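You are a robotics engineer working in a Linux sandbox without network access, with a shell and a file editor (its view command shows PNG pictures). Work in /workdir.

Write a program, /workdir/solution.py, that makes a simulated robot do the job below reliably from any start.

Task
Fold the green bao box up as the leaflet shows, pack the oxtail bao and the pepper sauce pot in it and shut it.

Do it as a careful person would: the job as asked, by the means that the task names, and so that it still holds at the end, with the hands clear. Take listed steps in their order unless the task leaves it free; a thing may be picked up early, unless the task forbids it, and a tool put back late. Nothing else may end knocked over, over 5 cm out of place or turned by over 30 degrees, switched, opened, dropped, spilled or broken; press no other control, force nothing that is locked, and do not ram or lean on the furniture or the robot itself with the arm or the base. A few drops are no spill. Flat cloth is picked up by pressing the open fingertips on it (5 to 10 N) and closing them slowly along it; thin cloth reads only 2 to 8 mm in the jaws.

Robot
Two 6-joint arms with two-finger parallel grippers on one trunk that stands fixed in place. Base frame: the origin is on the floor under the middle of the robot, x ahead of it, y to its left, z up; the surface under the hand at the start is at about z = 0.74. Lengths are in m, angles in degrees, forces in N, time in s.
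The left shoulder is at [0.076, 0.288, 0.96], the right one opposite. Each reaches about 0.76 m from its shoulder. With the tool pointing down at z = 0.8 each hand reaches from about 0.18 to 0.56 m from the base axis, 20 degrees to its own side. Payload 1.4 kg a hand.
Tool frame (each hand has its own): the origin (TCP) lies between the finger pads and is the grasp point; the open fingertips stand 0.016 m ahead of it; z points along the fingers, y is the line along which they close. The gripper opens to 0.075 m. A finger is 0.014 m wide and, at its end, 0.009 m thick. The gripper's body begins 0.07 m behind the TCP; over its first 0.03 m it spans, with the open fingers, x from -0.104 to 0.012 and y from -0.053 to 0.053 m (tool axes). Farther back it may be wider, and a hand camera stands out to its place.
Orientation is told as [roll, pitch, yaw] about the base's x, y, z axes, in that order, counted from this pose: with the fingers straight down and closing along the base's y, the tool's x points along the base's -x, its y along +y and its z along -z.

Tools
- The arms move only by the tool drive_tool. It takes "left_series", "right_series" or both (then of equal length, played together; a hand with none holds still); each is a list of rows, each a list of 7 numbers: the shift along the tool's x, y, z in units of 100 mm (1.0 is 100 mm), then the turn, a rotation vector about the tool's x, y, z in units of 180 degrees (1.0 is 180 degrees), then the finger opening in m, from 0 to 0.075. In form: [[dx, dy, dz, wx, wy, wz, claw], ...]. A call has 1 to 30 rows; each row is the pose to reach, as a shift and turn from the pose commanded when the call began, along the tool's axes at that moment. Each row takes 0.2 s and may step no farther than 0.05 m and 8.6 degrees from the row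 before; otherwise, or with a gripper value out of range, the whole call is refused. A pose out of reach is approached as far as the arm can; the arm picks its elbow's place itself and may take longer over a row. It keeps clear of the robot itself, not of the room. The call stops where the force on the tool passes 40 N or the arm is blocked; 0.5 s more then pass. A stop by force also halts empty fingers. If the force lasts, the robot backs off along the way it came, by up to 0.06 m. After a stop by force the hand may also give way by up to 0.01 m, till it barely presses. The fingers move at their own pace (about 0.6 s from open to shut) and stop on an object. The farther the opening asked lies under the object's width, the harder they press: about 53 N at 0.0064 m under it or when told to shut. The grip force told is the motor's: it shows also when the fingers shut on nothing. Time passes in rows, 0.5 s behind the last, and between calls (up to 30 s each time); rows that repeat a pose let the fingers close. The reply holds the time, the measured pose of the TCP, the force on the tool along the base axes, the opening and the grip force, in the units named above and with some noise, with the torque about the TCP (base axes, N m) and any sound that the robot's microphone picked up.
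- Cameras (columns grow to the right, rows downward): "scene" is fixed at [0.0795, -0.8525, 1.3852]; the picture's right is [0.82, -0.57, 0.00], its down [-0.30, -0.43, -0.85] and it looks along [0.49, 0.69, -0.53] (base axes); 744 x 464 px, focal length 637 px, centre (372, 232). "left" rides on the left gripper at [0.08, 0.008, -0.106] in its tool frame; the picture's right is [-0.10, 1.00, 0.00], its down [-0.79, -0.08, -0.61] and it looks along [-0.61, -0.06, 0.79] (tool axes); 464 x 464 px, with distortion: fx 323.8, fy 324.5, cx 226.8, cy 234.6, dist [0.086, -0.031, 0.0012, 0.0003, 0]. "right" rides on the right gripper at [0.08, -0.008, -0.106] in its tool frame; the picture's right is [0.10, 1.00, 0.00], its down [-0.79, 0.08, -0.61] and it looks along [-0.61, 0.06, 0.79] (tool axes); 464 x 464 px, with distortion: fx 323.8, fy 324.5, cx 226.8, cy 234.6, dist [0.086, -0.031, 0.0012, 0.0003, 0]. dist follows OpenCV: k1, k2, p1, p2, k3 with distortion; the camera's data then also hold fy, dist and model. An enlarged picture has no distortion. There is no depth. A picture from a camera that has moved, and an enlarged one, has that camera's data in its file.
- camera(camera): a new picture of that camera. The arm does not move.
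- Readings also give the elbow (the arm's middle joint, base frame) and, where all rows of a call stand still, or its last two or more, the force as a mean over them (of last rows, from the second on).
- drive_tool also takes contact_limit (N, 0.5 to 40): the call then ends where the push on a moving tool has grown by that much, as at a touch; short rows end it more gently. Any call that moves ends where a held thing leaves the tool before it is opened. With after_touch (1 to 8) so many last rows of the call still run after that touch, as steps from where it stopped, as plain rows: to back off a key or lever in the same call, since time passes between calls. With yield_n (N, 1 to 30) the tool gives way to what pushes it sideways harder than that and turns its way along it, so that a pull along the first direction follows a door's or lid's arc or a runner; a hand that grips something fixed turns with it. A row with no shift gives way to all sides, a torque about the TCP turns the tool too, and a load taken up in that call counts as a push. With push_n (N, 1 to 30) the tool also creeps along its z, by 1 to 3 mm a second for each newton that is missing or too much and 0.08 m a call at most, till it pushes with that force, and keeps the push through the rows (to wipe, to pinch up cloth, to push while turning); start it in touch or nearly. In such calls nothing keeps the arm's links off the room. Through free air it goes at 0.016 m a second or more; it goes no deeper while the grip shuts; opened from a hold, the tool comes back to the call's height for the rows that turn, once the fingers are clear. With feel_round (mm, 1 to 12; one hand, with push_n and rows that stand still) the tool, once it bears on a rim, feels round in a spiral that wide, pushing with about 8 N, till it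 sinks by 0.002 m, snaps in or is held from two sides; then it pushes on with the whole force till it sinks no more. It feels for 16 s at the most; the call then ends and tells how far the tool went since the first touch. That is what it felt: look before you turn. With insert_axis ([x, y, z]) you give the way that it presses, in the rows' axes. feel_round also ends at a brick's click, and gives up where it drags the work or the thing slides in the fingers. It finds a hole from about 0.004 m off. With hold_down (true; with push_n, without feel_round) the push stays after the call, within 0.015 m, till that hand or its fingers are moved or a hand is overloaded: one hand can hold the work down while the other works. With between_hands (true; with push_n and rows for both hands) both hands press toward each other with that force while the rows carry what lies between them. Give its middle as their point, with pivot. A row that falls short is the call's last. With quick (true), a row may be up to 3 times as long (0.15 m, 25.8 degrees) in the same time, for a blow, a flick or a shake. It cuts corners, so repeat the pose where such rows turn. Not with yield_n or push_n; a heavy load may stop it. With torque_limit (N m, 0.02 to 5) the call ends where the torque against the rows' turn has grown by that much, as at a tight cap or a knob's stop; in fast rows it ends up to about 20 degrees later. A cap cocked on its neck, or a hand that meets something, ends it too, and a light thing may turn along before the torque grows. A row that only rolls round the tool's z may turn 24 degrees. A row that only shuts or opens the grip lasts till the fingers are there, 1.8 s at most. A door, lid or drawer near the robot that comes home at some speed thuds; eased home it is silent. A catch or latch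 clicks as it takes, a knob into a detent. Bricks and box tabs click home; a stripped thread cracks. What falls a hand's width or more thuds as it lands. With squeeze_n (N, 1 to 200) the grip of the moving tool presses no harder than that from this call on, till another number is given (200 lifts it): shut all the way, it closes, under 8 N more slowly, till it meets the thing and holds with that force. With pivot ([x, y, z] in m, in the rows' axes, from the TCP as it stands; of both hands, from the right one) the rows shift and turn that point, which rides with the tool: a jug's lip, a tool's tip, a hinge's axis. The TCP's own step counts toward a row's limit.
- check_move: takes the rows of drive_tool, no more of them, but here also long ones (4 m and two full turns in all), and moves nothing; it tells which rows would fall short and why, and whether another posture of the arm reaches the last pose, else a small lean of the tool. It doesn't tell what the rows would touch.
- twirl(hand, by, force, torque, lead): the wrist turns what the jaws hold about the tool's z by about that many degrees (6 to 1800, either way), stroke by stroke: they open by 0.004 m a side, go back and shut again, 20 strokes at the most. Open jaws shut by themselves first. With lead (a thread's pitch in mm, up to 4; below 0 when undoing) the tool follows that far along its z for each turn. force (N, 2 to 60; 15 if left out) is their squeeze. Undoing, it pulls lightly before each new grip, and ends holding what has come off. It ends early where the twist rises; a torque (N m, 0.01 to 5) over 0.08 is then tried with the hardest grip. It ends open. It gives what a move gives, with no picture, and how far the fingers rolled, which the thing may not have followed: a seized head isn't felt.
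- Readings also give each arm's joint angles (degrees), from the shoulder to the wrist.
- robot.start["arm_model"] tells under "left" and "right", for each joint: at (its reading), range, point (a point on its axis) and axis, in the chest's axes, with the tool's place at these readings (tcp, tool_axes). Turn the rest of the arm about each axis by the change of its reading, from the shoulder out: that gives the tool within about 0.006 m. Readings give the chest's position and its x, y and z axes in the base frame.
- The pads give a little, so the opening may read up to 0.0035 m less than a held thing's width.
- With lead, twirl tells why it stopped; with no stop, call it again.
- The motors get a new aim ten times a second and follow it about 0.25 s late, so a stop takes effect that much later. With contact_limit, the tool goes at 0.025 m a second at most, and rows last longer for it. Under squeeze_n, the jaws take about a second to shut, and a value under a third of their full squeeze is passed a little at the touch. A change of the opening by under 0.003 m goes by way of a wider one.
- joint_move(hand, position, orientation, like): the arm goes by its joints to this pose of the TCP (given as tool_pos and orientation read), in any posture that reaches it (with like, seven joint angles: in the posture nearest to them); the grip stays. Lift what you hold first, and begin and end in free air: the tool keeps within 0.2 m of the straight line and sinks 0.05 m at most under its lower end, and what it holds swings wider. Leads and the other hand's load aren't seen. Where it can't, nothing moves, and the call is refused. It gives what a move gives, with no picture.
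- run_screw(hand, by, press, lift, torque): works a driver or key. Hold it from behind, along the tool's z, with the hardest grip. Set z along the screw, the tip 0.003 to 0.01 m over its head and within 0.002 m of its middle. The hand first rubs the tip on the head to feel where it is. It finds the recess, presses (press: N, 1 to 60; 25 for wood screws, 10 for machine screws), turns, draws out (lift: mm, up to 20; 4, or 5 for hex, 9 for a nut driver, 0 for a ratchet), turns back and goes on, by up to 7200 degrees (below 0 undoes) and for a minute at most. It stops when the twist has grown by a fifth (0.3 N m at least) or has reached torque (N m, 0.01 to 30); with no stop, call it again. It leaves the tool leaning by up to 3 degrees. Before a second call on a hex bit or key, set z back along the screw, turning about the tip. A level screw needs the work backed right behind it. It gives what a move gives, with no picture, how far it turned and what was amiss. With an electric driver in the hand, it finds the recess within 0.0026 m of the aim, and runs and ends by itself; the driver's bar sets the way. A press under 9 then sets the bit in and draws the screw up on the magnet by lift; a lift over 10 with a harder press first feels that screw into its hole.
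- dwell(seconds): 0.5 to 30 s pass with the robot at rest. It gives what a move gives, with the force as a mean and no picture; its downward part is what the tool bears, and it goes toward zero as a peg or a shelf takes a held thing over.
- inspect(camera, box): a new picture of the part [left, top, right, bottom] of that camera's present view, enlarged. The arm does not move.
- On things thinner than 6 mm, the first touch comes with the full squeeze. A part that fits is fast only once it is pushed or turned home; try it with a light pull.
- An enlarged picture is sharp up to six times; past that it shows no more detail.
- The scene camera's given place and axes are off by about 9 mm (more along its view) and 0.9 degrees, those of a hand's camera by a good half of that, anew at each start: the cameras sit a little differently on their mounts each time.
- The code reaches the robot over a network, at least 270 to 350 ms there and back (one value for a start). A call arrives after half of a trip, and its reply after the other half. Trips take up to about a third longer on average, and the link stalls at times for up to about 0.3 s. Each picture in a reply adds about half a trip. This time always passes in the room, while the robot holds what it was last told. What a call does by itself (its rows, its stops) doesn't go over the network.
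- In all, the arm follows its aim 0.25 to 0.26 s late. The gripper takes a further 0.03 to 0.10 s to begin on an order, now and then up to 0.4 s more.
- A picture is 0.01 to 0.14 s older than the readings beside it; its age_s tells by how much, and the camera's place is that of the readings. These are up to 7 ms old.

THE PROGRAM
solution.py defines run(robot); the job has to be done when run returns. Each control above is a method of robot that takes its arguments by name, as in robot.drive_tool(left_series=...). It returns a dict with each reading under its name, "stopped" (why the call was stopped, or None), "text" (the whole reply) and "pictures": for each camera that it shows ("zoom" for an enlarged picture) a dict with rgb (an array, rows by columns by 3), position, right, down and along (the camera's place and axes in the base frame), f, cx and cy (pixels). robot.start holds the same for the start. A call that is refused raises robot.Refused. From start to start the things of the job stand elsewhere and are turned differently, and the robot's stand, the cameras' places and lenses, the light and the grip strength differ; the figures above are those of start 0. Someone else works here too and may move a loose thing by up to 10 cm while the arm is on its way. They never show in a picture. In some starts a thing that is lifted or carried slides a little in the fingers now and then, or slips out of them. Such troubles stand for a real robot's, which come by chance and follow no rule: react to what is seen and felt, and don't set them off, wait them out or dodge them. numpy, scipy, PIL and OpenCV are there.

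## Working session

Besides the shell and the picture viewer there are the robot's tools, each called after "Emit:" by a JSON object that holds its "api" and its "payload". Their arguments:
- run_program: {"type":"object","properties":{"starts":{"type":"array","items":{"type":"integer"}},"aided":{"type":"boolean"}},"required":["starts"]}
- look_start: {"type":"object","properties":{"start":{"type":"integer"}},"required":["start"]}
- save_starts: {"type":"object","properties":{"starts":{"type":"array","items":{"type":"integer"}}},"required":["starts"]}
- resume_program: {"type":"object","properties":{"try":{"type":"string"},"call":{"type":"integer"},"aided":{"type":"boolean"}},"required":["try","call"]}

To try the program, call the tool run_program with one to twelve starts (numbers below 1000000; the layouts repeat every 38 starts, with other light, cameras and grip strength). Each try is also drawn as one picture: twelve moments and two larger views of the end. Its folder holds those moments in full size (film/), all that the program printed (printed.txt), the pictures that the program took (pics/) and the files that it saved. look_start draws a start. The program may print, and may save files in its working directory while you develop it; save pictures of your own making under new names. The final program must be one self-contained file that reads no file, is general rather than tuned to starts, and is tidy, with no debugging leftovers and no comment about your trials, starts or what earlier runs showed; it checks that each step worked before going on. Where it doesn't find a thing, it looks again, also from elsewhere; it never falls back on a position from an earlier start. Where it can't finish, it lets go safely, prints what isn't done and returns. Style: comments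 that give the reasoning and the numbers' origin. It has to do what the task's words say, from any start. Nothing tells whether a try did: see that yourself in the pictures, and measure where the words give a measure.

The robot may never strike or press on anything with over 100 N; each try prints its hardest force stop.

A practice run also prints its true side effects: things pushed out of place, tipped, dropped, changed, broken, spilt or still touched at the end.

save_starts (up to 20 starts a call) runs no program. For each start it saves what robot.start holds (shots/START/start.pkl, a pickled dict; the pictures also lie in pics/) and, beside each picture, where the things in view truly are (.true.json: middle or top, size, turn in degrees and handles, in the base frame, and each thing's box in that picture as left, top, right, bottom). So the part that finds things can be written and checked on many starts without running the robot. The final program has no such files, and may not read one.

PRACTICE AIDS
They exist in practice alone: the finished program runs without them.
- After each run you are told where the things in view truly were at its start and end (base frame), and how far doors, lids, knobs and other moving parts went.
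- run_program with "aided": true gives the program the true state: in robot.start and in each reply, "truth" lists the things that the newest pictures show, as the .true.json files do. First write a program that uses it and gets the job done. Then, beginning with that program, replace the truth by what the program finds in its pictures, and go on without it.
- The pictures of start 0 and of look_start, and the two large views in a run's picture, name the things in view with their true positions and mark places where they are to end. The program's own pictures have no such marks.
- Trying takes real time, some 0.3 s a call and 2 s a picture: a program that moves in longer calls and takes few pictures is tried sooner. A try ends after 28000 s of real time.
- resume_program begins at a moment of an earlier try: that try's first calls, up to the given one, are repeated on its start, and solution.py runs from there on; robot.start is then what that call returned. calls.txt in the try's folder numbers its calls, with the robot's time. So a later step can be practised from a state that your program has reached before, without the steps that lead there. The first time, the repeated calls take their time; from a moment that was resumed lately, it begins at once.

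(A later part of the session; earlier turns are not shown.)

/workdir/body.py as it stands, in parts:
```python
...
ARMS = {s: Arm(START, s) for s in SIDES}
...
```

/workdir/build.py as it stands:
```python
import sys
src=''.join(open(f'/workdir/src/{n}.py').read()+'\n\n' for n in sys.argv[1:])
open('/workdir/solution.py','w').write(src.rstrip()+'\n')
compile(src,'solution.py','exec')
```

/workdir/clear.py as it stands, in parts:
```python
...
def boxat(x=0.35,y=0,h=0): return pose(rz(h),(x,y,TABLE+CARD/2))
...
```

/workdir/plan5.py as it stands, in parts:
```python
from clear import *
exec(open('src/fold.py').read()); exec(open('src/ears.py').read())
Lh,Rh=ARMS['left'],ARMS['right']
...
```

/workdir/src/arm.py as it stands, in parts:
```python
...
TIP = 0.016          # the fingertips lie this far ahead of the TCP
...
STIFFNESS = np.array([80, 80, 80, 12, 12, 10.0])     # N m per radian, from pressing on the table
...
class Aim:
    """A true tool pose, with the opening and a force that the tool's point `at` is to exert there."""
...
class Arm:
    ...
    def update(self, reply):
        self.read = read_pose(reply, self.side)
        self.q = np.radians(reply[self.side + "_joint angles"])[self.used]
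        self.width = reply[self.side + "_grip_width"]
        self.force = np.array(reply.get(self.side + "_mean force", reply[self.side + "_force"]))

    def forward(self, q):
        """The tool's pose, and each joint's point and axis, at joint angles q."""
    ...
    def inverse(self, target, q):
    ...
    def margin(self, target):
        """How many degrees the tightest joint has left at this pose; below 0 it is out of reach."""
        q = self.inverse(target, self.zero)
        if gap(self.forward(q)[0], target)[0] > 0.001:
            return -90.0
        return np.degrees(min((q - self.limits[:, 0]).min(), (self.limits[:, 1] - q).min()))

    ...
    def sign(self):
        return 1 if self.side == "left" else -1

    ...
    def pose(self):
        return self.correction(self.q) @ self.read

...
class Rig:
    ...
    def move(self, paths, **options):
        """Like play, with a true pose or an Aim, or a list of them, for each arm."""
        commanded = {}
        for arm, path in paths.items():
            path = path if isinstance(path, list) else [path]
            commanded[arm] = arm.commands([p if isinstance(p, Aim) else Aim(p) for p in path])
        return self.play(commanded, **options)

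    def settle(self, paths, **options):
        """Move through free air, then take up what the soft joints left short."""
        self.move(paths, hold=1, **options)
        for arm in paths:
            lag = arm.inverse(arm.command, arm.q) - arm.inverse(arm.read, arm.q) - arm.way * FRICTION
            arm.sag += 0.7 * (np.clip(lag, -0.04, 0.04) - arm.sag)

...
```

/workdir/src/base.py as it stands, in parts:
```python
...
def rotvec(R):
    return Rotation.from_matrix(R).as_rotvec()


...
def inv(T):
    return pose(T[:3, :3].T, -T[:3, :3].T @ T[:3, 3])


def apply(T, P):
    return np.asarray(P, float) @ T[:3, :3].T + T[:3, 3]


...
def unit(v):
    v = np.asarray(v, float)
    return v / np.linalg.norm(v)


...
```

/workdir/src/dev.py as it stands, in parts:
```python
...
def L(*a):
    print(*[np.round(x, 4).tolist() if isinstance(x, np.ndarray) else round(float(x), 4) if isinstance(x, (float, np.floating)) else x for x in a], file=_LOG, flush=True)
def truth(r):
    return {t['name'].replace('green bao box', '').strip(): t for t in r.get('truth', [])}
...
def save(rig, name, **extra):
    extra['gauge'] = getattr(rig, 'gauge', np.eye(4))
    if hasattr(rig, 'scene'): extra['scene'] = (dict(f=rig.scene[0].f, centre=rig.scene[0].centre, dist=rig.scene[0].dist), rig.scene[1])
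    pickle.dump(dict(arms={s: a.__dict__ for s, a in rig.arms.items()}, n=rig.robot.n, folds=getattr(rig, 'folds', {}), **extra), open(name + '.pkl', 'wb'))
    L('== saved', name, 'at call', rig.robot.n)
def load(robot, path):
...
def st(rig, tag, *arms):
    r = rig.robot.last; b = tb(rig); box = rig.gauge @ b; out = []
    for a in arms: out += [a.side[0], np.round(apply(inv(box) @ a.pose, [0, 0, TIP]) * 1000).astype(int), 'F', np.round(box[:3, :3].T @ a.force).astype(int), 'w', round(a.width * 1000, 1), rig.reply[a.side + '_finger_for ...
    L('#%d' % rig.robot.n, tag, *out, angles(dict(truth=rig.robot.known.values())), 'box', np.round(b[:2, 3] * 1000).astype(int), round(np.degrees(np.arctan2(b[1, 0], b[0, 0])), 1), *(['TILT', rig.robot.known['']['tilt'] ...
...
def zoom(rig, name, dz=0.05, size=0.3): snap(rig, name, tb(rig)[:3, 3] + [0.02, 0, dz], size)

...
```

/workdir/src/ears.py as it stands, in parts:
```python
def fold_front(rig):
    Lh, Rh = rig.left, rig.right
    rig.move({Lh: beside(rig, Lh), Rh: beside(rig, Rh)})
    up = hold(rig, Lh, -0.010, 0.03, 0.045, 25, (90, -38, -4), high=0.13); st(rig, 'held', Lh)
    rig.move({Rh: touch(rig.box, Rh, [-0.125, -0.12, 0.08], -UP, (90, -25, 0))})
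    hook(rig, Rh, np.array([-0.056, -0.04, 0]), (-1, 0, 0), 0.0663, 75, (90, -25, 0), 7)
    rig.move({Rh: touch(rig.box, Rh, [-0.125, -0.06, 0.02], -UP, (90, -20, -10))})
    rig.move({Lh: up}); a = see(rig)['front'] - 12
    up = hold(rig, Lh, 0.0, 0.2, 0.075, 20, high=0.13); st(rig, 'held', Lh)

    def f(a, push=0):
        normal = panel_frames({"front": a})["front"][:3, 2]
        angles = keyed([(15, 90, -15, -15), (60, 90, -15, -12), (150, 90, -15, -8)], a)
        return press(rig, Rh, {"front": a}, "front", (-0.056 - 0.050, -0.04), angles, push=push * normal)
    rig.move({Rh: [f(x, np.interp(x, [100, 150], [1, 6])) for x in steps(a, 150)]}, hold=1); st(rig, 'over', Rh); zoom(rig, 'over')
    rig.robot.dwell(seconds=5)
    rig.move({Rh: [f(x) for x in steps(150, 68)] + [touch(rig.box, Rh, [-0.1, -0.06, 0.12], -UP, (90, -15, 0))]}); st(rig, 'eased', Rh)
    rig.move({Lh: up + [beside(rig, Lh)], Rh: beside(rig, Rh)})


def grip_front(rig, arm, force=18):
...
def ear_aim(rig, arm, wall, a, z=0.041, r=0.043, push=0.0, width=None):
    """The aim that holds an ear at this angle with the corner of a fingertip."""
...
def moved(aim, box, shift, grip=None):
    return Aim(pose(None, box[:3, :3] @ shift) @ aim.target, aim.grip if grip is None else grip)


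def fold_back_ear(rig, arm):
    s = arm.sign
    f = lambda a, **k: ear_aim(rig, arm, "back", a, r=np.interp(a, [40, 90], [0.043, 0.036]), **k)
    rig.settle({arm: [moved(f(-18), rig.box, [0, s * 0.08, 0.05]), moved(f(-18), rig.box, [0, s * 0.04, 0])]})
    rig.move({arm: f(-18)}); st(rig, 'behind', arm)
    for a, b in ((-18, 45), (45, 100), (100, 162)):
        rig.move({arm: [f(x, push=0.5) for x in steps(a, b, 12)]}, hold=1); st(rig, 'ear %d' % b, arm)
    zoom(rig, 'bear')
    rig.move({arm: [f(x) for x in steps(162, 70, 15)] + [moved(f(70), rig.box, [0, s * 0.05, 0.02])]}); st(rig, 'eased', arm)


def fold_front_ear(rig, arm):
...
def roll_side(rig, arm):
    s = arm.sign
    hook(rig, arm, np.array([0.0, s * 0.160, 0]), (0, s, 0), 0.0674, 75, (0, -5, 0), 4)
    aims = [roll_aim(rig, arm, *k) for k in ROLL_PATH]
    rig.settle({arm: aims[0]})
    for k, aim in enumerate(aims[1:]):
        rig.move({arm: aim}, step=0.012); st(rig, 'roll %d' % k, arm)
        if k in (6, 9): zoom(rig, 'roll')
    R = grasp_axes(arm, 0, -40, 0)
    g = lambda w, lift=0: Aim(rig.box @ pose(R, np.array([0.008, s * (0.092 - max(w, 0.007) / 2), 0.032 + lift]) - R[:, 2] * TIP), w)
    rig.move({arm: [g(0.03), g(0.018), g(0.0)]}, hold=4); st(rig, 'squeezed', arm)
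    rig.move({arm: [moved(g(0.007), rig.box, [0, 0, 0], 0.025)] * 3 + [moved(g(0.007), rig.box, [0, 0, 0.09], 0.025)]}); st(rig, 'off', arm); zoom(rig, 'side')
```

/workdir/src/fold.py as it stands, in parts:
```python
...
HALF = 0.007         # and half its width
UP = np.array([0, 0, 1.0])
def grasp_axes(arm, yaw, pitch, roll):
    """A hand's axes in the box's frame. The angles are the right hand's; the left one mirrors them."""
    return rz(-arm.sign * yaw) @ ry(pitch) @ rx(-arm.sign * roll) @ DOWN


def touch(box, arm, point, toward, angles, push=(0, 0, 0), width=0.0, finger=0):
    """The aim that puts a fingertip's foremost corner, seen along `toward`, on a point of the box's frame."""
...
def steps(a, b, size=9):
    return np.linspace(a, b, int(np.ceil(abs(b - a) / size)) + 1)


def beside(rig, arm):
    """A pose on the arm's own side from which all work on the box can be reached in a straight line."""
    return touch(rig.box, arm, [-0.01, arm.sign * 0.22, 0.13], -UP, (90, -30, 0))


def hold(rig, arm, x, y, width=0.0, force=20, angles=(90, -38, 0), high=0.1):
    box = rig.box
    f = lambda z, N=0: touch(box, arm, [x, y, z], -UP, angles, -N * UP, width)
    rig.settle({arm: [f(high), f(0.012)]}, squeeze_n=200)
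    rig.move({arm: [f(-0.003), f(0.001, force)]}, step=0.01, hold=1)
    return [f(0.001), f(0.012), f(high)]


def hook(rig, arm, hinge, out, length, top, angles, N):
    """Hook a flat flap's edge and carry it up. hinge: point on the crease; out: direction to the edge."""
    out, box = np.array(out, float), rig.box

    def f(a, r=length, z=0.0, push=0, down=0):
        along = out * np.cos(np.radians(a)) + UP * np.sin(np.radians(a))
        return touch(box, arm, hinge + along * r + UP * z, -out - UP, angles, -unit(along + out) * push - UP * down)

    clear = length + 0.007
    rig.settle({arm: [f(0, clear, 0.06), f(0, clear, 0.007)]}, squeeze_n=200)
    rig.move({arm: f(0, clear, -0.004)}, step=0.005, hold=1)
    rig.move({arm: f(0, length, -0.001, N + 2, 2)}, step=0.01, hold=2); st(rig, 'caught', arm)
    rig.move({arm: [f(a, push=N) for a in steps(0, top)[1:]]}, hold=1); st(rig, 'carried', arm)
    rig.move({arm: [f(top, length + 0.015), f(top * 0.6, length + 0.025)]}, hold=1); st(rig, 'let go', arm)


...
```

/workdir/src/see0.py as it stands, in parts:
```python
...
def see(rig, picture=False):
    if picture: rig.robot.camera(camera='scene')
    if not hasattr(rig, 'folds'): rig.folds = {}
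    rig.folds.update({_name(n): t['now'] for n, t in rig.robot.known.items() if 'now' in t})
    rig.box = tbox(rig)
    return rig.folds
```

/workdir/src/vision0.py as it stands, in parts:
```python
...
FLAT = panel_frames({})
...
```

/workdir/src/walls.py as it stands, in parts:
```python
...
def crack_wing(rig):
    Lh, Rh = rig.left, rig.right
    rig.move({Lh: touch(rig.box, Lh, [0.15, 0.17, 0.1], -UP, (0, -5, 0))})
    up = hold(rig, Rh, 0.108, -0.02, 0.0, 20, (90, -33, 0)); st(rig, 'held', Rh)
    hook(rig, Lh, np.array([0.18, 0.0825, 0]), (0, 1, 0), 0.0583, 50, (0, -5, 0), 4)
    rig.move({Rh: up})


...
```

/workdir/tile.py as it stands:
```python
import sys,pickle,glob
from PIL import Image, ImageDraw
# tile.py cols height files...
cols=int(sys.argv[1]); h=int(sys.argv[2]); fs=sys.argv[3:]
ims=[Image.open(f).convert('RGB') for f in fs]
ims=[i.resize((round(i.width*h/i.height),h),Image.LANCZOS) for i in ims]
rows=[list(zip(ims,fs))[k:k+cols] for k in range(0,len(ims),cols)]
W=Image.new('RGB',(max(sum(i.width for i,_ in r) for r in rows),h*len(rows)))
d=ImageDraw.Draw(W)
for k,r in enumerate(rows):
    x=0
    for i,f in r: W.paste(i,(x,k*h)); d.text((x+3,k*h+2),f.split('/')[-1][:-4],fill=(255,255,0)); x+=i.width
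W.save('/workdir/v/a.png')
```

View /workdir/v/a.png

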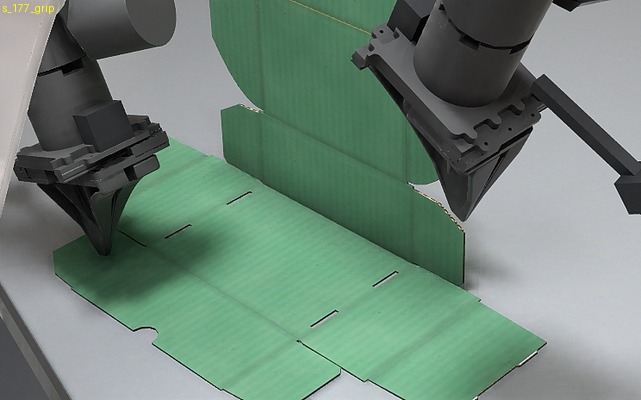

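```bash
cd /workdir; cat > src/g3.py <<'E'
def hook2(rig, arm, hinge, out, length, top, angles, N, down, width=0.0, finger=0):
    out, box = np.array(out, float), rig.box
    def f(a, r=length, z=0.0, push=0, down=0):
        along = out * np.cos(np.radians(a)) + UP * np.sin(np.radians(a))
        p = hinge + along * r + UP * z
        if finger == 0: return touch(box, arm, p, -out - UP, angles, -unit(along + out) * push - UP * down)
        R = grasp_axes(arm, *angles); s = np.sign(out @ R[:, 1]); at = np.array([HALF * np.clip(R[2, 0] / -0.15, -1, 1), s * width / 2, TIP])
        return Aim(box @ pose(R, p - R @ at), width, box[:3, :3] @ (-unit(along + out) * push - UP * down), at)
    clear = length + 0.007
    rig.settle({arm: [f(0, clear, 0.03), f(0, clear, 0.007)]}, squeeze_n=200)
    rig.move({arm: f(0, clear, -0.001, 0, down)}, step=0.005, hold=1)
    rig.move({arm: f(0, length, -0.001, N + 2, down)}, step=0.01, hold=2)
    A = f(0); c = apply(inv(box) @ arm.pose, A.at) * 1000; R = inv(A.target) @ arm.pose; F = box[:3, :3].T @ arm.force
    rig.move({arm: [f(a, push=N) for a in steps(0, top)[1:]]}, hold=1)
    c2 = apply(inv(box) @ arm.pose, A.at) * 1000
    L(angles, N, down, width, 'caught', np.round(c, 1), np.round(np.degrees(rotvec(R[:3, :3])), 1), np.round(F), 'carried', np.round(c2), 'angle', rig.robot.known['front wall']['now'])
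    rig.move({arm: [f(top, length + 0.015), f(top * 0.6, length + 0.025)]}, hold=1)

@guarded
def run(robot):
    rig, d = load(robot, '041_start0/walls'); Lh, Rh = rig.left, rig.right
    see(rig, True)
    up = hold(rig, Lh, -0.010, 0.03, 0.045, 25, (90, -38, -4), high=0.13); st(rig, 'held', Lh)
    rig.move({Rh: touch(rig.box, Rh, [-0.125, -0.12, 0.08], -UP, (90, -25, 0))})
    for k in range(3):
        for ang, N, down, w, fi in (((90, -25, 0), 7, 2, 0, 0), ((90, -15, 0), 7, 4, 0, 0), ((90, -15, 4), 7, 4, 0, 0), ((90, -15, -3), 7, 4, 0.06, 1), ((90, -15, -5), 7, 4, 0.04, 1), ((90, -15, -4), 4, 3, 0.05, 1)):
            see(rig, 'front wall' not in truth(rig.robot.last))
            hook2(rig, Rh, np.array([-0.056, -0.04, 0]), (-1, 0, 0), 0.0663, 18, ang, N, down, w, fi)
        st(rig, 'round')
E
python3 build.py base model vision0 arm calib dev see0 fold move walls ears g3
```

```text
(no output)
```

Emit:
{"api": "resume_program", "payload": {"try": "041_start0", "call": 171, "aided": true}}

```text
start 0: the program ran to its end; ended at 547 s after 94 calls; force stops 0; side effects: bao box is still touched; picture: runs/043_start0/film.png
truly, at the start (base frame, m): green bao box middle [0.37, -0.074, 0.741], turned -84.0 degrees; oxtail bao middle [0.436, 0.278, 0.761], turned 51.0 degrees; green bao box inside top [0.374, -0.074, 0.742], turned -84.0 degrees; pepper sauce pot middle [0.504, -0.331, 0.756], turned -177.0 degrees; green bao box left wall top middle [0.354, 0.085, 0.741], turned to 0.0 degrees (shut 90.0, open 0.0); green bao box left outer wall middle [0.358, 0.049, 0.741], turned to -0.0 degrees (shut 90.0, open 0.0); green bao box left inner wall middle [0.351, 0.12, 0.741], turned to 0.0 degrees (shut 90.0, open 0.0);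 green bao box left front ear middle [0.272, 0.029, 0.741], turned to -0.0 degrees (shut 90.0, open 0.0); green bao box left back ear middle [0.446, 0.047, 0.741], turned to 0.0 degrees (shut 90.0, open 0.0); green bao box right wall top middle [0.387, -0.234, 0.741], turned to 0.0 degrees (shut 90.0, open 0.0); green bao box right inner wall middle [0.39, -0.269, 0.741], turned to 0.0 degrees (shut 90.0, open 0.0); green bao box right outer wall middle [0.383, -0.198, 0.741], turned to -0.0 degrees (shut 90.0, open 0.0); green bao box right front ear middle [0.294, -0.196, 0.741], turned to -0.0 degrees (shut 90.0, open 0.0); green bao box front wall middle [0.282, -0.083, 0.741], turned to 0.0 degrees (shut 90.0, open 0.0); green bao box right back ear middle [0.469, -0.178, 0.741], turned to 0.0 degrees (shut 90.0, open 0.0); green bao box back wall middle [0.46, -0.065, 0.741], turned to -0.0 degrees (shut 90.0, open 0.0)
truly, at the end (base frame, m): green bao box middle [0.381, -0.009, 0.741], turned -74.0 degrees; green bao box inside top [0.384, -0.008, 0.742], turned -74.0 degrees; pepper sauce pot middle [0.362, -0.425, 0.756], turned -177.0 degrees; green bao box front wall middle [0.296, -0.033, 0.748], turned to 12.8 degrees (shut 90.0, open 0.0); green bao box back wall middle [0.439, 0.007, 0.774], turned to 82.5 degrees (shut 90.0, open 0.0); green bao box right front ear middle [0.327, -0.142, 0.748], turned to 0.9 degrees (shut 90.0, open 0.0); green bao box left outer wall middle [0.347, 0.111, 0.741], turned to 0.2 degrees (shut 90.0, open 0.0); green bao box left back ear middle [0.408, 0.116, 0.773], turned to -0.9 degrees (shut 90.0, open 0.0); green bao box left front ear middle [0.266, 0.077, 0.748], turned to 0.0 degrees (shut 90.0, open 0.0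); green bao box left wall top middle [0.337, 0.145, 0.741], turned to -0.2 degrees (shut 90.0, open 0.0); green bao box lid middle [0.45, 0.01, 0.862], turned to 0.4 degrees (shut 90.0, open 0.0); green bao box left lid wing middle [0.42, 0.114, 0.863], turned to 0.7 degrees (shut 90.0, open 0.0); green bao box right outer wall middle [0.414, -0.129, 0.741], turned to 0.0 degrees (shut 90.0, open 0.0); green bao box left inner wall middle [0.328, 0.179, 0.741], turned to 0.1 degrees (shut 90.0, open 0.0); green bao box right back ear middle [0.469, -0.102, 0.773], turned to -0.9 degrees (shut 90.0, open 0.0); green bao box right wall top middle [0.424, -0.163, 0.741], turned to -0.4 degrees (shut 90.0, open 0.0)
truly, parts that move: green bao box left wall top turns from 90 (shut) to 0 (open) degrees: 0 at the start, -0.2 to 0 on the way, -0.2 at the end; green bao box left outer wall turns from 90 (shut) to 0 (open) degrees: -0 at the start, -0 to 0.3 on the way, 0.2 at the end; green bao box left inner wall turns from 90 (shut) to 0 (open) degrees: 0 at the start, 0 to 0.2 on the way, 0.1 at the end; green bao box left front ear turns from 90 (shut) to 0 (open) degrees: -0 at the start, -0 to -0 on the way, 0 at the end; green bao box left back ear turns from 90 (shut) to 0 (open) degrees: 0 at the start, -1.1 to 0 on the way, -0.9 at the end; green bao box right wall top turns from 90 (shut) to 0 (open) degrees: 0 at the start, -0.5 to 0 on the way, -0.4 at the end; green bao box right inner wall turns from 90 (shut) to 0 (open) degrees: 0 at the start, 0 to 0.5 on the way, 0.4 at the end; green bao box right outer wall turns from 90 (shut) to 0 (open) degrees: -0 at the start, -0 to 0.1 on the way, 0 at the end
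```

```bash
cd /workdir; R=$(ls -d runs/*|tail -1); echo $R; cat $R/log.txt $R/printed.txt
```

```text
runs/043_start0
resume left off by [0.0007, 0.2236]
resume right off by [0.0006, 0.2236]
#174 held l [-5, 32, 2] F [-1, 1, 23] w 44.2 0.0 bw=83 lbe=-1 rbe=-1 rfe=1 box [378, -10] 14.4
(90, -25, 0) 7 2 0 caught [-55.2, -25.5, 24.4] [12.6, -2.3, -6.2] [-3.0, -0.0, 1.0] carried [-66.0, -29.0, 41.0] angle 0.0
(90, -15, 0) 7 4 0 caught [-74.4, -28.4, 12.8] [9.4, -1.8, -3.7] [-5.0, -2.0, 2.0] carried [-73.0, -27.0, 35.0] angle 0.0
(90, -15, 4) 7 4 0 caught [-118.1, -40.2, -0.2] [0.5, 0.3, -0.4] [-8.0, -0.0, 2.0] carried [-115.0, -41.0, 20.0] angle 17.8
(90, -15, -3) 7 4 0.06 caught [-120.1, -46.2, 0.4] [-0.0, 1.0, -4.0] [-15.0, -5.0, 5.0] carried [-124.0, -48.0, 13.0] angle 2.4
(90, -15, -5) 7 4 0.04 caught [-119.3, -41.3, 0.5] [0.2, 0.1, -0.1] [-11.0, -2.0, 5.0] carried [-102.0, -38.0, 24.0] angle 3.9
(90, -15, -4) 4 3 0.05 caught [-120.1, -40.2, 0.3] [0.2, 0.1, -0.2] [-7.0, -1.0, 2.0] carried [-118.0, -41.0, 20.0] angle 4.6
#205 round bw=83 fw=5 lbe=-1 rbe=-1 rfe=1 box [378, -10] 14.6
(90, -25, 0) 7 2 0 caught [-117.7, -40.1, 0.6] [0.5, 0.3, -0.4] [-10.0, -1.0, 1.0] carried [-113.0, -40.0, 22.0] angle 22.4
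(90, -15, 0) 7 4 0 caught [-117.6, -39.8, 0.3] [0.5, -0.2, -0.7] [-11.0, -1.0, 3.0] carried [-112.0, -40.0, 23.0] angle 24.0
(90, -15, 4) 7 4 0 caught [-118.4, -39.5, -0.3] [0.7, 0.3, -0.6] [-10.0, -1.0, 3.0] carried [-112.0, -40.0, 23.0] angle 26.6
(90, -15, -3) 7 4 0.06 caught [-121.3, -46.7, 0.1] [0.2, 1.4, -3.6] [-15.0, -5.0, 4.0] carried [-125.0, -49.0, 14.0] angle 6.7
(90, -15, -5) 7 4 0.04 caught [-118.7, -40.7, 0.9] [0.6, 0.3, -0.3] [-9.0, -0.0, 2.0] carried [-114.0, -41.0, 23.0] angle 24.6
(90, -15, -4) 4 3 0.05 caught [-119.2, -40.2, 0.3] [0.5, 0.4, -0.6] [-6.0, -0.0, 2.0] carried [-119.0, -41.0, 19.0] angle 8.6
#235 round bw=82 fw=9 lbe=-1 rbe=-1 rfe=1 box [379, -9] 15.0
(90, -25, 0) 7 2 0 caught [-115.8, -40.0, 0.7] [0.9, -0.1, -0.7] [-10.0, -1.0, 2.0] carried [-110.0, -40.0, 24.0] angle 28.6
(90, -15, 0) 7 4 0 caught [-116.6, -39.4, 0.4] [1.0, 0.3, -0.7] [-10.0, -2.0, 3.0] carried [-109.0, -40.0, 24.0] angle 30.4
(90, -15, 4) 7 4 0 caught [-118.0, -40.2, -0.2] [0.4, 0.2, -0.3] [-10.0, -1.0, 2.0] carried [-110.0, -40.0, 24.0] angle 33.0
(90, -15, -3) 7 4 0.06 caught [-120.4, -46.6, 0.0] [-0.0, 1.3, -3.8] [-15.0, -4.0, 6.0] carried [-126.0, -49.0, 13.0] angle 8.5
(90, -15, -5) 7 4 0.04 caught [-118.0, -40.5, 1.0] [0.3, 0.3, -0.1] [-12.0, -1.0, 5.0] carried [-113.0, -41.0, 24.0] angle 26.8
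(90, -15, -4) 4 3 0.05 caught [-119.4, -39.6, 0.1] [0.6, -0.1, -0.4] [-8.0, -1.0, 4.0] carried [-118.0, -41.0, 18.0] angle 12.8
#265 round bw=82 fw=13 box [381, -9] 15.6
```

```bash
cd /workdir
python3 - <<'E'
s=open('src/fold.py').read()
s=s.replace("""    rig.move({arm: f(0, clear, -0.004)}, step=0.005, hold=1)
    rig.move({arm: f(0, length, -0.001, N + 2, 2)}, step=0.01, hold=2)""","""    rig.move({arm: f(0, clear, -0.001, 0, 4)}, step=0.005, hold=1)
    rig.move({arm: f(0, length, -0.001, N + 2, 4)}, step=0.01, hold=2)""")
open('src/fold.py','w').write(s)
s=open('src/ears.py').read()
s=s.replace("0.0663, 75, (90, -25, 0), 7)","0.0663, 70, (90, -22, 5), 7)").replace("0.0674, 75, (0, -5, 0), 4)","0.0674, 75, (0, -5, -5), 4)")
open('src/ears.py','w').write(s)
s=open('src/walls.py').read()
s=s.replace("0.0583, 50, (0, -5, 0), 4)","0.0583, 50, (0, -5, -5), 4)")
open('src/walls.py','w').write(s)
E
cat > plan6.py <<'E'
from clear import *
exec(open('src/fold.py').read()); exec(open('src/ears.py').read())
Lh,Rh=ARMS['left'],ARMS['right']
class R: box=boxat(0.375,0,0); folds={'back':82,'front':86}
for arm in (Rh,Lh):
 for h in (14,7,0):
  R.box=boxat(0.376,-0.008,h); s=arm.sign
  f=lambda a: ear_aim(R,arm,'back',a,r=np.interp(a,[40,90],[0.043,0.036]))
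  g=lambda a: ear_aim(R,arm,'front',a,z=0.034,r=np.interp(a,[40,90],[0.040,0.034]))
  print(arm.side,h,[round(arm.margin(x.target)) for x in [moved(f(-18),R.box,[0,s*.08,.05]),moved(f(-18),R.box,[0,s*.04,0])]+[f(a) for a in (-18,0,45,90,130,162)]],[round(arm.margin(x.target)) for x in [moved(g(-18),R.box,[0.02,s*.06,.05])]+[g(a) for a in (-18,45,125)]], round(arm.margin(beside(R,arm).target)))
E
python3 plan6.py
```

```text
right 14 [-7, 5, 14, 12, 14, 35, 46, 50] [7, 22, 23, 35] 17
right 7 [5, 14, 25, 23, 26, 37, 43, 45] [17, 35, 35, 42] 25
right 0 [13, 24, 28, 28, 28, 40, 37, 40] [29, 29, 36, 34] 33
left 14 [28, 30, 33, 33, 35, 30, 30, 35] [19, 15, 21, 25] 43
left 7 [28, 29, 30, 30, 31, 37, 34, 38] [28, 21, 28, 30] 43
left 0 [18, 28, 29, 28, 29, 42, 39, 42] [35, 29, 36, 35] 37
```

```bash
cd /workdir; python3 - <<'E'
s=open('src/ears.py').read()
s=s.replace("[0, s * 0.08, 0.05]), moved(f(-18), rig.box, [0, s * 0.04, 0])","[-0.005, s * 0.045, 0.03]), moved(f(-18), rig.box, [0, s * 0.025, 0])")
s=s.replace("def fold_front(rig):\n    Lh, Rh = rig.left, rig.right\n","def fold_front(rig):\n    Lh, Rh = rig.left, rig.right\n").replace("rig.move({Lh: up}); a = see(rig)['front'] - 12","rig.move({Lh: up}); a = see(rig, True)['front'] - 12")
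open('src/ears.py','w').write(s)
E
cat > src/g2.py <<'E'
@guarded
def run(robot):
    rig, d = load(robot, '041_start0/walls'); Lh, Rh = rig.left, rig.right
    rig.folds.update(front=0, back=83)
    see(rig, True); fold_front(rig); rig.folds['front'] = 85; see(rig); st(rig, 'begin'); save(rig, 'walls')
    if rig.folds['front'] < 70: return
    up = grip_front(rig, Lh); see(rig); zoom(rig, 'grip')
    fold_back_ear(rig, Rh); see(rig)
    fold_front_ear(rig, Rh); see(rig); rig.move({Lh: up + [beside(rig, Lh)], Rh: beside(rig, Rh)}); save(rig, 'rears'); zoom(rig, 'end'); st(rig, 'end')
E
python3 build.py base model vision0 arm calib dev see0 fold move walls ears g2
```

```text
(no output)
```

Emit:
{"api": "resume_program", "payload": {"try": "041_start0", "call": 171, "aided": true}}

```text
start 0: the program ran to its end; ended at 416 s after 20 calls; force stops 0; side effects: none; picture: runs/044_start0/film.png
truly, at the start (base frame, m): green bao box middle [0.37, -0.074, 0.741], turned -84.0 degrees; oxtail bao middle [0.436, 0.278, 0.761], turned 51.0 degrees; green bao box inside top [0.374, -0.074, 0.742], turned -84.0 degrees; pepper sauce pot middle [0.504, -0.331, 0.756], turned -177.0 degrees; green bao box left wall top middle [0.354, 0.085, 0.741], turned to 0.0 degrees (shut 90.0, open 0.0); green bao box left outer wall middle [0.358, 0.049, 0.741], turned to -0.0 degrees (shut 90.0, open 0.0); green bao box left inner wall middle [0.351, 0.12, 0.741], turned to 0.0 degrees (shut 90.0, open 0.0); green bao box left front ear middle [0.272, 0.029, 0.741], turned to -0.0 degrees (shut 90.0, open 0.0); green bao box left back ear middle [0.446, 0.047, 0.741], turned to 0.0 degrees (shut 90.0, open 0.0); green bao box right wall top middle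 [0.387, -0.234, 0.741], turned to 0.0 degrees (shut 90.0, open 0.0); green bao box right inner wall middle [0.39, -0.269, 0.741], turned to 0.0 degrees (shut 90.0, open 0.0); green bao box right outer wall middle [0.383, -0.198, 0.741], turned to -0.0 degrees (shut 90.0, open 0.0); green bao box right front ear middle [0.294, -0.196, 0.741], turned to -0.0 degrees (shut 90.0, open 0.0); green bao box front wall middle [0.282, -0.083, 0.741], turned to 0.0 degrees (shut 90.0, open 0.0); green bao box right back ear middle [0.469, -0.178, 0.741], turned to 0.0 degrees (shut 90.0, open 0.0); green bao box back wall middle [0.46, -0.065, 0.741], turned to -0.0 degrees (shut 90.0, open 0.0)
truly, at the end (base frame, m): green bao box middle [0.377, -0.01, 0.741], turned -76.0 degrees; oxtail bao middle [0.418, 0.5, 0.761], turned 50.0 degrees; green bao box inside top [0.381, -0.009, 0.742], turned -76.0 degrees; pepper sauce pot middle [0.362, -0.425, 0.756], turned -177.0 degrees; green bao box left lid wing middle [0.419, 0.112, 0.863], turned to 0.9 degrees (shut 90.0, open 0.0); green bao box right lid wing middle [0.472, -0.097, 0.863], turned to 0.2 degrees (shut 90.0, open 0.0); green bao box right inner wall middle [0.426, -0.199, 0.741], turned to 0.4 degrees (shut 90.0, open 0.0); green bao box left inner wall middle [0.329, 0.18, 0.741], turned to 0.3 degrees (shut 90.0, open 0.0); green bao box right wall top middle [0.417, -0.165, 0.741], turned to -0.5 degrees (shut 90.0, open 0.0); green bao box left wall top middle [0.337, 0.146, 0.741], turned to -0.4 degrees (shut 90.0, open 0.0); green bao box right back ear middle [0.464, -0.104, 0.773], turned to -1.0 degrees (shut 90.0, open 0.0); green bao box left back ear middle [0.408, 0.115, 0.773], turned to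 -1.0 degrees (shut 90.0, open 0.0); green bao box right outer wall middle [0.408, -0.13, 0.741], turned to 0.0 degrees (shut 90.0, open 0.0); green bao box left outer wall middle [0.346, 0.111, 0.741], turned to 0.0 degrees (shut 90.0, open 0.0); green bao box right front ear middle [0.32, -0.141, 0.742], turned to 1.1 degrees (shut 90.0, open 0.0); green bao box left front ear middle [0.264, 0.078, 0.741], turned to 0.0 degrees (shut 90.0, open 0.0)
truly, parts that move: green bao box left wall top turns from 90 (shut) to 0 (open) degrees: 0 at the start, -0.4 to 0 on the way, -0.4 at the end; green bao box left outer wall turns from 90 (shut) to 0 (open) degrees: -0 at the start, -0 to 0.2 on the way, 0 at the end; green bao box left inner wall turns from 90 (shut) to 0 (open) degrees: 0 at the start, 0 to 0.4 on the way, 0.3 at the end; green bao box left front ear turns from 90 (shut) to 0 (open) degrees: -0 at the start, -0 to -0 on the way, 0 at the end; green bao box left back ear turns from 90 (shut) to 0 (open) degrees: 0 at the start, -1.1 to 0 on the way, -1 at the end; green bao box right wall top turns from 90 (shut) to 0 (open) degrees: 0 at the start, -0.5 to 0 on the way, -0.5 at the end; green bao box right inner wall turns from 90 (shut) to 0 (open) degrees: 0 at the start, 0 to 0.5 on the way, 0.4 at the end; green bao box right outer wall turns from 90 (shut) to 0 (open) degrees: -0 at the start, -0 to -0 on the way, 0 at the end
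```

```bash
cd /workdir; R=$(ls -d runs/*|tail -1); echo $R; cat $R/log.txt $R/printed.txt; python3 tile.py 3 330 $R/s_*
```

```text
runs/044_start0
resume left off by [0.0007, 0.2236]
resume right off by [0.0006, 0.2236]
#175 held l [-4, 31, 2] F [0, -1, 24] w 44.4 0.1 bw=83 lbe=-1 rbe=-1 rfe=1 box [377, -9] 14.3
#179 caught r [-86, -26, 10] F [-5, -2, 0] w 0.0 41.3 bw=83 lbe=-1 rbe=-1 rfe=1 box [377, -9] 14.3
#180 carried r [-65, -28, 66] F [-5, 1, 1] w 0.0 40.9 bw=83 lbe=-1 rbe=-1 rfe=1 box [377, -9] 14.3
#181 let go r [-132, -32, 64] F [2, 0, -1] w 0.0 41.0 bw=83 lbe=-1 rbe=-1 rfe=1 box [377, -9] 14.3
#186 held l [-3, 197, 3] F [0, 1, 16] w 75.0 0.2 bw=83 lbe=-1 rbe=-1 rfe=1 box [377, -10] 14.4
#187 over r [-13, -33, 22] F [-1, 1, 0] w 0.0 41.7 bw=83 lbe=-1 rbe=-1 rfe=1 box [377, -10] 14.4
#190 eased r [-100, -52, 122] F [-3, 0, -2] w 0.0 40.9 bw=83 lbe=-1 rbe=-1 rfe=1 box [377, -10] 14.4
#191 begin bw=83 lbe=-1 rbe=-1 rfe=1 box [377, -10] 14.3
== saved walls at call 191
```

View /workdir/v/a.png

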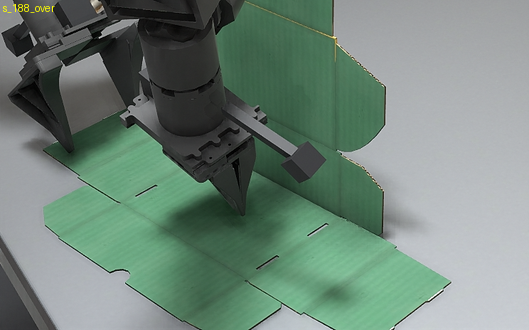

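```bash
cd /workdir; cat > src/g3.py <<'E'
def hook2(rig, arm, hinge, out, length, top, angles, N, down, over, fine=False):
    out, box = np.array(out, float), rig.box
    def f(a, r=length, z=0.0, push=0, down=0):
        along = out * np.cos(np.radians(a)) + UP * np.sin(np.radians(a))
        return touch(box, arm, hinge + along * r + UP * z, -out - UP, angles, -unit(along + out) * push - UP * down)
    A = f(0); o = []
    def rec(): o.append('%.1f,%.1f F%d,%d' % (*(apply(inv(box) @ arm.pose, A.at) * 1000)[[0, 2]], *np.round(box[:3, :3].T @ arm.force)[[0, 2]]))
    clear = length + 0.007
    rig.settle({arm: [f(0, clear, 0.03), f(0, clear, 0.007)]}, squeeze_n=200); rec()
    rig.move({arm: f(0, clear, -0.001, 0, down)}, step=0.005, hold=1); rec()
    if over: rig.move({arm: f(0, length - over, -0.001, 0, down)}, step=0.005, hold=1); rec()
    for s in (np.linspace(0, 1, 6)[1:] if fine else [1]):
        rig.move({arm: f(0, clear + (length - clear) * s, -0.001, (N + 2) * s, down)}, step=0.01, hold=1); rec()
    rig.move({arm: [f(a, push=N) for a in steps(0, top)[1:]]}, hold=1); rec()
    L(angles, N, down, over, ' | '.join(o), 'angle', rig.robot.known['front wall']['now'])
    rig.move({arm: [f(top, length + 0.015), f(top, length + 0.025, 0.01)]}, hold=1)

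@guarded
def run(robot):
    rig, d = load(robot, '041_start0/walls'); Lh, Rh = rig.left, rig.right
    see(rig, True)
    up = hold(rig, Lh, -0.010, 0.03, 0.045, 25, (90, -38, -4), high=0.13); st(rig, 'held', Lh)
    rig.move({Rh: touch(rig.box, Rh, [-0.125, -0.12, 0.08], -UP, (90, -25, 0))})
    T, p, ax = Rh.forward(Rh.inverse(touch(rig.box, Rh, [-0.122, -0.04, 0], -UP, (90, -22, 5)).target, Rh.q)); J = rig.box[:3, :3].T @ np.cross(ax, apply(T, [0, 0, TIP]) - p).T; L(np.round(J @ np.diag(1000 / STIFFNESS) @ J.T, 1))
    for k in range(2):
        for ang, N, down, over, fine in (((90, -22, 5), 7, 4, 0, True), ((90, -22, 5), 7, 4, 0, False), ((90, -22, 5), 7, 4, 0.018, False), ((90, -22, 5), 7, 8, 0, False), ((90, -15, 4), 7, 4, 0.018, False), ((90, -22, 0), 7, 6, 0.018, False)):
            see(rig, 'front wall' not in truth(rig.robot.last))
            hook2(rig, Rh, np.array([-0.056, -0.04, 0]), (-1, 0, 0), 0.0663, 9, ang, N, down, over, fine)
        st(rig, 'round')
E
python3 build.py base model vision0 arm calib dev see0 fold move walls ears g3
```

```text
(no output)
```

Emit:
{"api": "resume_program", "payload": {"try": "041_start0", "call": 171, "aided": true}}

```text
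start 0: the program ran to its end; ended at 470 s after 59 calls; force stops 1, the hardest at 40 N; side effects: bao box is still touched; picture: runs/045_start0/film.png
truly, at the start (base frame, m): green bao box middle [0.37, -0.074, 0.741], turned -84.0 degrees; oxtail bao middle [0.436, 0.278, 0.761], turned 51.0 degrees; green bao box inside top [0.374, -0.074, 0.742], turned -84.0 degrees; pepper sauce pot middle [0.504, -0.331, 0.756], turned -177.0 degrees; green bao box left wall top middle [0.354, 0.085, 0.741], turned to 0.0 degrees (shut 90.0, open 0.0); green bao box left outer wall middle [0.358, 0.049, 0.741], turned to -0.0 degrees (shut 90.0, open 0.0); green bao box left inner wall middle [0.351, 0.12, 0.741], turned to 0.0 degrees (shut 90.0, open 0.0); green bao box left front ear middle [0.272, 0.029, 0.741], turned to -0.0 degrees (shut 90.0, open 0.0); green bao box left back ear middle [0.446, 0.047, 0.741], turned to 0.0 degrees (shut 90.0, open 0.0); green bao box right wall top middle [0.387, -0.234, 0.741], turned to 0.0 degrees (shut 90.0, open 0.0); green bao box right inner wall middle [0.39, -0.269, 0.741], turned to 0.0 degrees (shut 90.0, open 0.0); green bao box right outer wall middle [0.383, -0.198, 0.741], turned to -0.0 degrees (shut 90.0, open 0.0); green bao box right front ear middle [0.294, -0.196, 0.741], turned to -0.0 degrees (shut 90.0, open 0.0); green bao box front wall middle [0.282, -0.083, 0.741], turned to 0.0 degrees (shut 90.0, open 0.0); green bao box right back ear middle [0.469, -0.178, 0.741], turned to 0.0 degrees (shut 90.0, open 0.0); green bao box back wall middle [0.46, -0.065, 0.741], turned to -0.0 degrees (shut 90.0, open 0.0)
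truly, at the end (base frame, m): green bao box middle [0.381, -0.009, 0.741], turned -75.0 degrees; green bao box inside top [0.385, -0.008, 0.742], turned -75.0 degrees; pepper sauce pot middle [0.362, -0.425, 0.756], turned -177.0 degrees; green bao box front wall middle [0.295, -0.032, 0.741], turned to 0.1 degrees (shut 90.0, open 0.0); green bao box back wall middle [0.439, 0.007, 0.774], turned to 82.1 degrees (shut 90.0, open 0.0); green bao box right front ear middle [0.326, -0.141, 0.741], turned to 1.0 degrees (shut 90.0, open 0.0); green bao box left outer wall middle [0.348, 0.111, 0.741], turned to 0.3 degrees (shut 90.0, open 0.0); green bao box left back ear middle [0.409, 0.116, 0.773], turned to -1.0 degrees (shut 90.0, open 0.0); green bao box left front ear middle [0.266, 0.077, 0.741], turned to 0.0 degrees (shut 90.0, open 0.0); green bao box left wall top middle [0.338, 0.146, 0.741], turned to -0.2 degrees (shut 90.0, open 0.0); green bao box lid middle [0.451, 0.01, 0.862], turned to 0.5 degrees (shut 90.0, open 0.0); green bao box left lid wing middle [0.422, 0.114, 0.863], turned to 0.8 degrees (shut 90.0, open 0.0); green bao box right outer wall middle [0.414, -0.129, 0.741], turned to 0.1 degrees (shut 90.0, open 0.0); green bao box right back ear middle [0.469, -0.102, 0.773], turned to -1.0 degrees (shut 90.0, open 0.0); green bao box left inner wall middle [0.329, 0.18, 0.741], turned to 0.1 degrees (shut 90.0, open 0.0); green bao box right wall top middle [0.423, -0.163, 0.741], turned to -0.5 degrees (shut 90.0, open 0.0)
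truly, parts that move: green bao box left wall top turns from 90 (shut) to 0 (open) degrees: 0 at the start, -0.2 to 0 on the way, -0.2 at the end; green bao box left outer wall turns from 90 (shut) to 0 (open) degrees: -0 at the start, -0 to 0.3 on the way, 0.3 at the end; green bao box left inner wall turns from 90 (shut) to 0 (open) degrees: 0 at the start, 0 to 0.2 on the way, 0.1 at the end; green bao box left front ear turns from 90 (shut) to 0 (open) degrees: -0 at the start, -0 to -0 on the way, 0 at the end; green bao box left back ear turns from 90 (shut) to 0 (open) degrees: 0 at the start, -1.1 to 0 on the way, -1 at the end; green bao box right wall top turns from 90 (shut) to 0 (open) degrees: 0 at the start, -0.5 to 0 on the way, -0.5 at the end; green bao box right inner wall turns from 90 (shut) to 0 (open) degrees: 0 at the start, 0 to 0.5 on the way, 0.4 at the end; green bao box right outer wall turns from 90 (shut) to 0 (open) degrees: -0 at the start, -0 to 0.1 on the way, 0.1 at the end
```

```bash
cd /workdir; R=$(ls -d runs/*|tail -1); echo $R; cat $R/log.txt $R/printed.txt
```

```text
runs/045_start0
resume left off by [0.0007, 0.2236]
resume right off by [0.0006, 0.2236]
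#174 held l [-5, 32, 2] F [-1, 1, 23] w 44.2 0.0 bw=83 lbe=-1 rbe=-1 rfe=1 box [378, -10] 14.6
[[8.0, 1.9, 1.4], [1.9, 4.9, 1.3], [1.4, 1.3, 1.4]]
(90, -22, 5) 7 4 0 -130.2,6.4 F0,1 | -133.1,-1.2 F-3,7 | -132.1,-0.9 F-3,5 | -131.3,-0.7 F-4,4 | -119.7,-0.5 F-6,4 | -118.9,-0.0 F-6,1 | -117.9,-0.3 F-8,2 | -117.3,12.1 F-4,-2 angle 10.4
(90, -22, 5) 7 4 0 -130.1,6.8 F1,1 | -131.7,-0.9 F0,5 | -117.6,-0.3 F-7,2 | -117.3,11.7 F-8,-1 angle 10.4
(90, -22, 5) 7 4 0.018 -129.4,7.0 F0,1 | -132.6,-1.0 F-2,5 | -130.8,-1.3 F-4,6 | -117.4,-0.0 F-7,4 | -117.3,11.0 F-5,-1 angle 9.7
(90, -22, 5) 7 8 0 -127.6,7.5 F-1,0 | -133.9,-1.5 F-1,10 | -118.5,-0.5 F-9,7 | -118.1,10.7 F-7,0 angle 9.6
   #203 drive_tool None {'the right forearm leant on something, up to 5 N': ''}
   #204 drive_tool None {'the right forearm leant on something, up to 4 N': ''}
(90, -15, 4) 7 4 0.018 -129.9,7.1 F0,1 | -132.6,-0.8 F-1,7 | -129.4,-1.2 F-4,4 | -118.7,-0.0 F-6,2 | -117.9,11.2 F-5,-1 angle 9.7
(90, -22, 0) 7 6 0.018 -129.5,7.3 F0,1 | -133.7,-0.7 F0,9 | -132.5,-1.2 F-4,11 | -70.4,12.7 F-2,0 | -70.9,27.9 F0,-1 angle 0.0
#212 round bw=82 lbe=-1 rbe=-1 rfe=1 box [379, -9] 15.0
(90, -22, 5) 7 4 0 -130.0,6.3 F0,0 | -132.7,-1.0 F-1,5 | -132.2,-0.8 F-3,5 | -131.3,-0.7 F-5,5 | -119.5,-0.5 F-5,4 | -118.8,-0.6 F-6,2 | -117.6,-0.2 F-6,2 | -117.9,10.2 F-6,-3 angle 8.5
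(90, -22, 5) 7 4 0 -128.3,7.5 F0,1 | -132.6,-1.1 F-1,7 | -117.3,-0.0 F-9,2 | -117.3,11.3 F-4,-1 angle 9.4
   #230 drive_tool stopped in row 7 (left hand): the force on the tool passed its limit at 40 N (the readings are from after the stop); the commanded pose is now the measured one {'stops so far': '1, the hardest at 40 N', 'stopped in row 7 (left hand)': 'the force on the tool passed its limit at 40 N (the readings are from after the stop); the commanded pose is now the measured one'}
FAILURE a move was stopped: stopped in row 7 (left hand): the force on the tool passed its limit at 40 N (the readings are from after the stop); the commanded pose is now the measured one
```

```bash
cd /workdir
python3 - <<'E'
s=open('src/fold.py').read()
a=s.index("    clear = length + 0.007"); b=s.index("    rig.move({arm: [f(a, push=N) for a in steps(0, top)")
s=s[:a]+"""    for clear in length + np.array([0.005, 0.008, 0.004, 0.010]):
        rig.settle({arm: [f(0, clear, 0.04), f(0, clear, 0.007)]}, squeeze_n=200)
        rig.move({arm: f(0, clear, -0.001, 0, 5)}, step=0.005, hold=1)
        rig.move({arm: f(0, length, -0.001, N + 2, 6)}, step=0.008, hold=2); st(rig, 'caught', arm)
        if abs((apply(inv(box) @ arm.pose, f(0).at) - hinge) @ out - length) < 0.010:
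            break
        rig.move({arm: [pose(None, UP * 0.02) @ arm.pose]})
"""+s[b:]
open('src/fold.py','w').write(s)
s=open('src/ears.py').read()
s=s.replace("(90, -22, 5), 7)","(90, -22, 6), 7)").replace("0.045, 25, (90, -38, -4)","0.045, 22, (90, -38, -4)")
open('src/ears.py','w').write(s)
E
python3 build.py base model vision0 arm calib dev see0 fold move walls ears g2
```

```text
(no output)
```

Emit:
{"api": "resume_program", "payload": {"try": "041_start0", "call": 171, "aided": true}}

```text
start 0: the program ran to its end; ended at 381 s after 8 calls; force stops 1, the hardest at 40 N; side effects: none; picture: runs/046_start0/film.png
truly, at the start (base frame, m): green bao box middle [0.37, -0.074, 0.741], turned -84.0 degrees; oxtail bao middle [0.436, 0.278, 0.761], turned 51.0 degrees; green bao box inside top [0.374, -0.074, 0.742], turned -84.0 degrees; pepper sauce pot middle [0.504, -0.331, 0.756], turned -177.0 degrees; green bao box left wall top middle [0.354, 0.085, 0.741], turned to 0.0 degrees (shut 90.0, open 0.0); green bao box left outer wall middle [0.358, 0.049, 0.741], turned to -0.0 degrees (shut 90.0, open 0.0); green bao box left inner wall middle [0.351, 0.12, 0.741], turned to 0.0 degrees (shut 90.0, open 0.0); green bao box left front ear middle [0.272, 0.029, 0.741], turned to -0.0 degrees (shut 90.0, open 0.0); green bao box left back ear middle [0.446, 0.047, 0.741], turned to 0.0 degrees (shut 90.0, open 0.0); green bao box right wall top middle [0.387, -0.234, 0.741], turned to 0.0 degrees (shut 90.0, open 0.0); green bao box right inner wall middle [0.39, -0.269, 0.741], turned to 0.0 degrees (shut 90.0, open 0.0); green bao box right outer wall middle [0.383, -0.198, 0.741], turned to -0.0 degrees (shut 90.0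, open 0.0); green bao box right front ear middle [0.294, -0.196, 0.741], turned to -0.0 degrees (shut 90.0, open 0.0); green bao box front wall middle [0.282, -0.083, 0.741], turned to 0.0 degrees (shut 90.0, open 0.0); green bao box right back ear middle [0.469, -0.178, 0.741], turned to 0.0 degrees (shut 90.0, open 0.0); green bao box back wall middle [0.46, -0.065, 0.741], turned to -0.0 degrees (shut 90.0, open 0.0)
truly, at the end (base frame, m): green bao box middle [0.379, -0.01, 0.741], turned -75.0 degrees; green bao box inside top [0.383, -0.009, 0.742], turned -75.0 degrees; pepper sauce pot middle [0.362, -0.425, 0.756], turned -177.0 degrees; green bao box front wall middle [0.293, -0.033, 0.741], turned to 0.1 degrees (shut 90.0, open 0.0); green bao box back wall middle [0.438, 0.005, 0.774], turned to 82.3 degrees (shut 90.0, open 0.0); green bao box right front ear middle [0.323, -0.142, 0.742], turned to 1.1 degrees (shut 90.0, open 0.0); green bao box left outer wall middle [0.348, 0.11, 0.741], turned to 0.0 degrees (shut 90.0, open 0.0); green bao box left back ear middle [0.409, 0.115, 0.773], turned to -1.1 degrees (shut 90.0, open 0.0); green bao box left front ear middle [0.266, 0.077, 0.741], turned to 0.0 degrees (shut 90.0, open 0.0); green bao box lid middle [0.449, 0.008, 0.862], turned to 0.5 degrees (shut 90.0, open 0.0); green bao box left wall top middle [0.339, 0.145, 0.741], turned to -0.2 degrees (shut 90.0, open 0.0); green bao box left lid wing middle [0.421, 0.112, 0.863], turned to 0.9 degrees (shut 90.0, open 0.0); green bao box right outer wall middle [0.41, -0.131, 0.741], turned to 0.0 degrees (shut 90.0, open 0.0); green bao box right back ear middle [0.466, -0.104, 0.773], turned to -1.1 degrees (shut 90.0, open 0.0); green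 bao box left inner wall middle [0.33, 0.179, 0.741], turned to 0.2 degrees (shut 90.0, open 0.0); green bao box right wall top middle [0.419, -0.165, 0.741], turned to -0.5 degrees (shut 90.0, open 0.0)
truly, parts that move: green bao box left wall top turns from 90 (shut) to 0 (open) degrees: 0 at the start, -0.2 to 0 on the way, -0.2 at the end; green bao box left outer wall turns from 90 (shut) to 0 (open) degrees: -0 at the start, -0 to 0.1 on the way, 0 at the end; green bao box left inner wall turns from 90 (shut) to 0 (open) degrees: 0 at the start, 0 to 0.2 on the way, 0.2 at the end; green bao box left front ear turns from 90 (shut) to 0 (open) degrees: -0 at the start, -0 to -0 on the way, 0 at the end; green bao box left back ear turns from 90 (shut) to 0 (open) degrees: 0 at the start, -1.1 to 0 on the way, -1.1 at the end; green bao box right wall top turns from 90 (shut) to 0 (open) degrees: 0 at the start, -0.5 to 0 on the way, -0.5 at the end; green bao box right inner wall turns from 90 (shut) to 0 (open) degrees: 0 at the start, 0 to 0.5 on the way, 0.4 at the end; green bao box right outer wall turns from 90 (shut) to 0 (open) degrees: -0 at the start, -0 to -0 on the way, 0 at the end
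```

```bash
cd /workdir; R=$(ls -d runs/*|tail -1); echo $R; cat $R/log.txt $R/printed.txt; python3 tile.py 3 330 $R/s_*
```

```text
runs/046_start0
resume left off by [0.0007, 0.2236]
resume right off by [0.0006, 0.2236]
#175 held l [-3, 32, 3] F [0, 2, 22] w 44.6 0.0 bw=83 lbe=-1 rbe=-1 rfe=1 box [378, -10] 14.6
   #179 drive_tool stopped in row 10 (left hand): the force on the tool passed its limit at 40 N (the readings are from after the stop); the commanded pose is now the measured one {'stops so far': '1, the hardest at 40 N', 'stopped in row 10 (left hand)': 'the force on the tool passed its limit at 40 N (the readings are from after the stop); the commanded pose is now the measured one'}
FAILURE a move was stopped: stopped in row 10 (left hand): the force on the tool passed its limit at 40 N (the readings are from after the stop); the commanded pose is now the measured oneTraceback (most recent call last):
  File "/workdir/tile.py", line 5, in <module>
    ims=[Image.open(f).convert('RGB') for f in fs]
         ~~~~~~~~~~^^^
    fp = builtins.open(filename, "rb")
FileNotFoundError: [Errno 2] No such file or directory: 'runs/046_start0/s_*'
```

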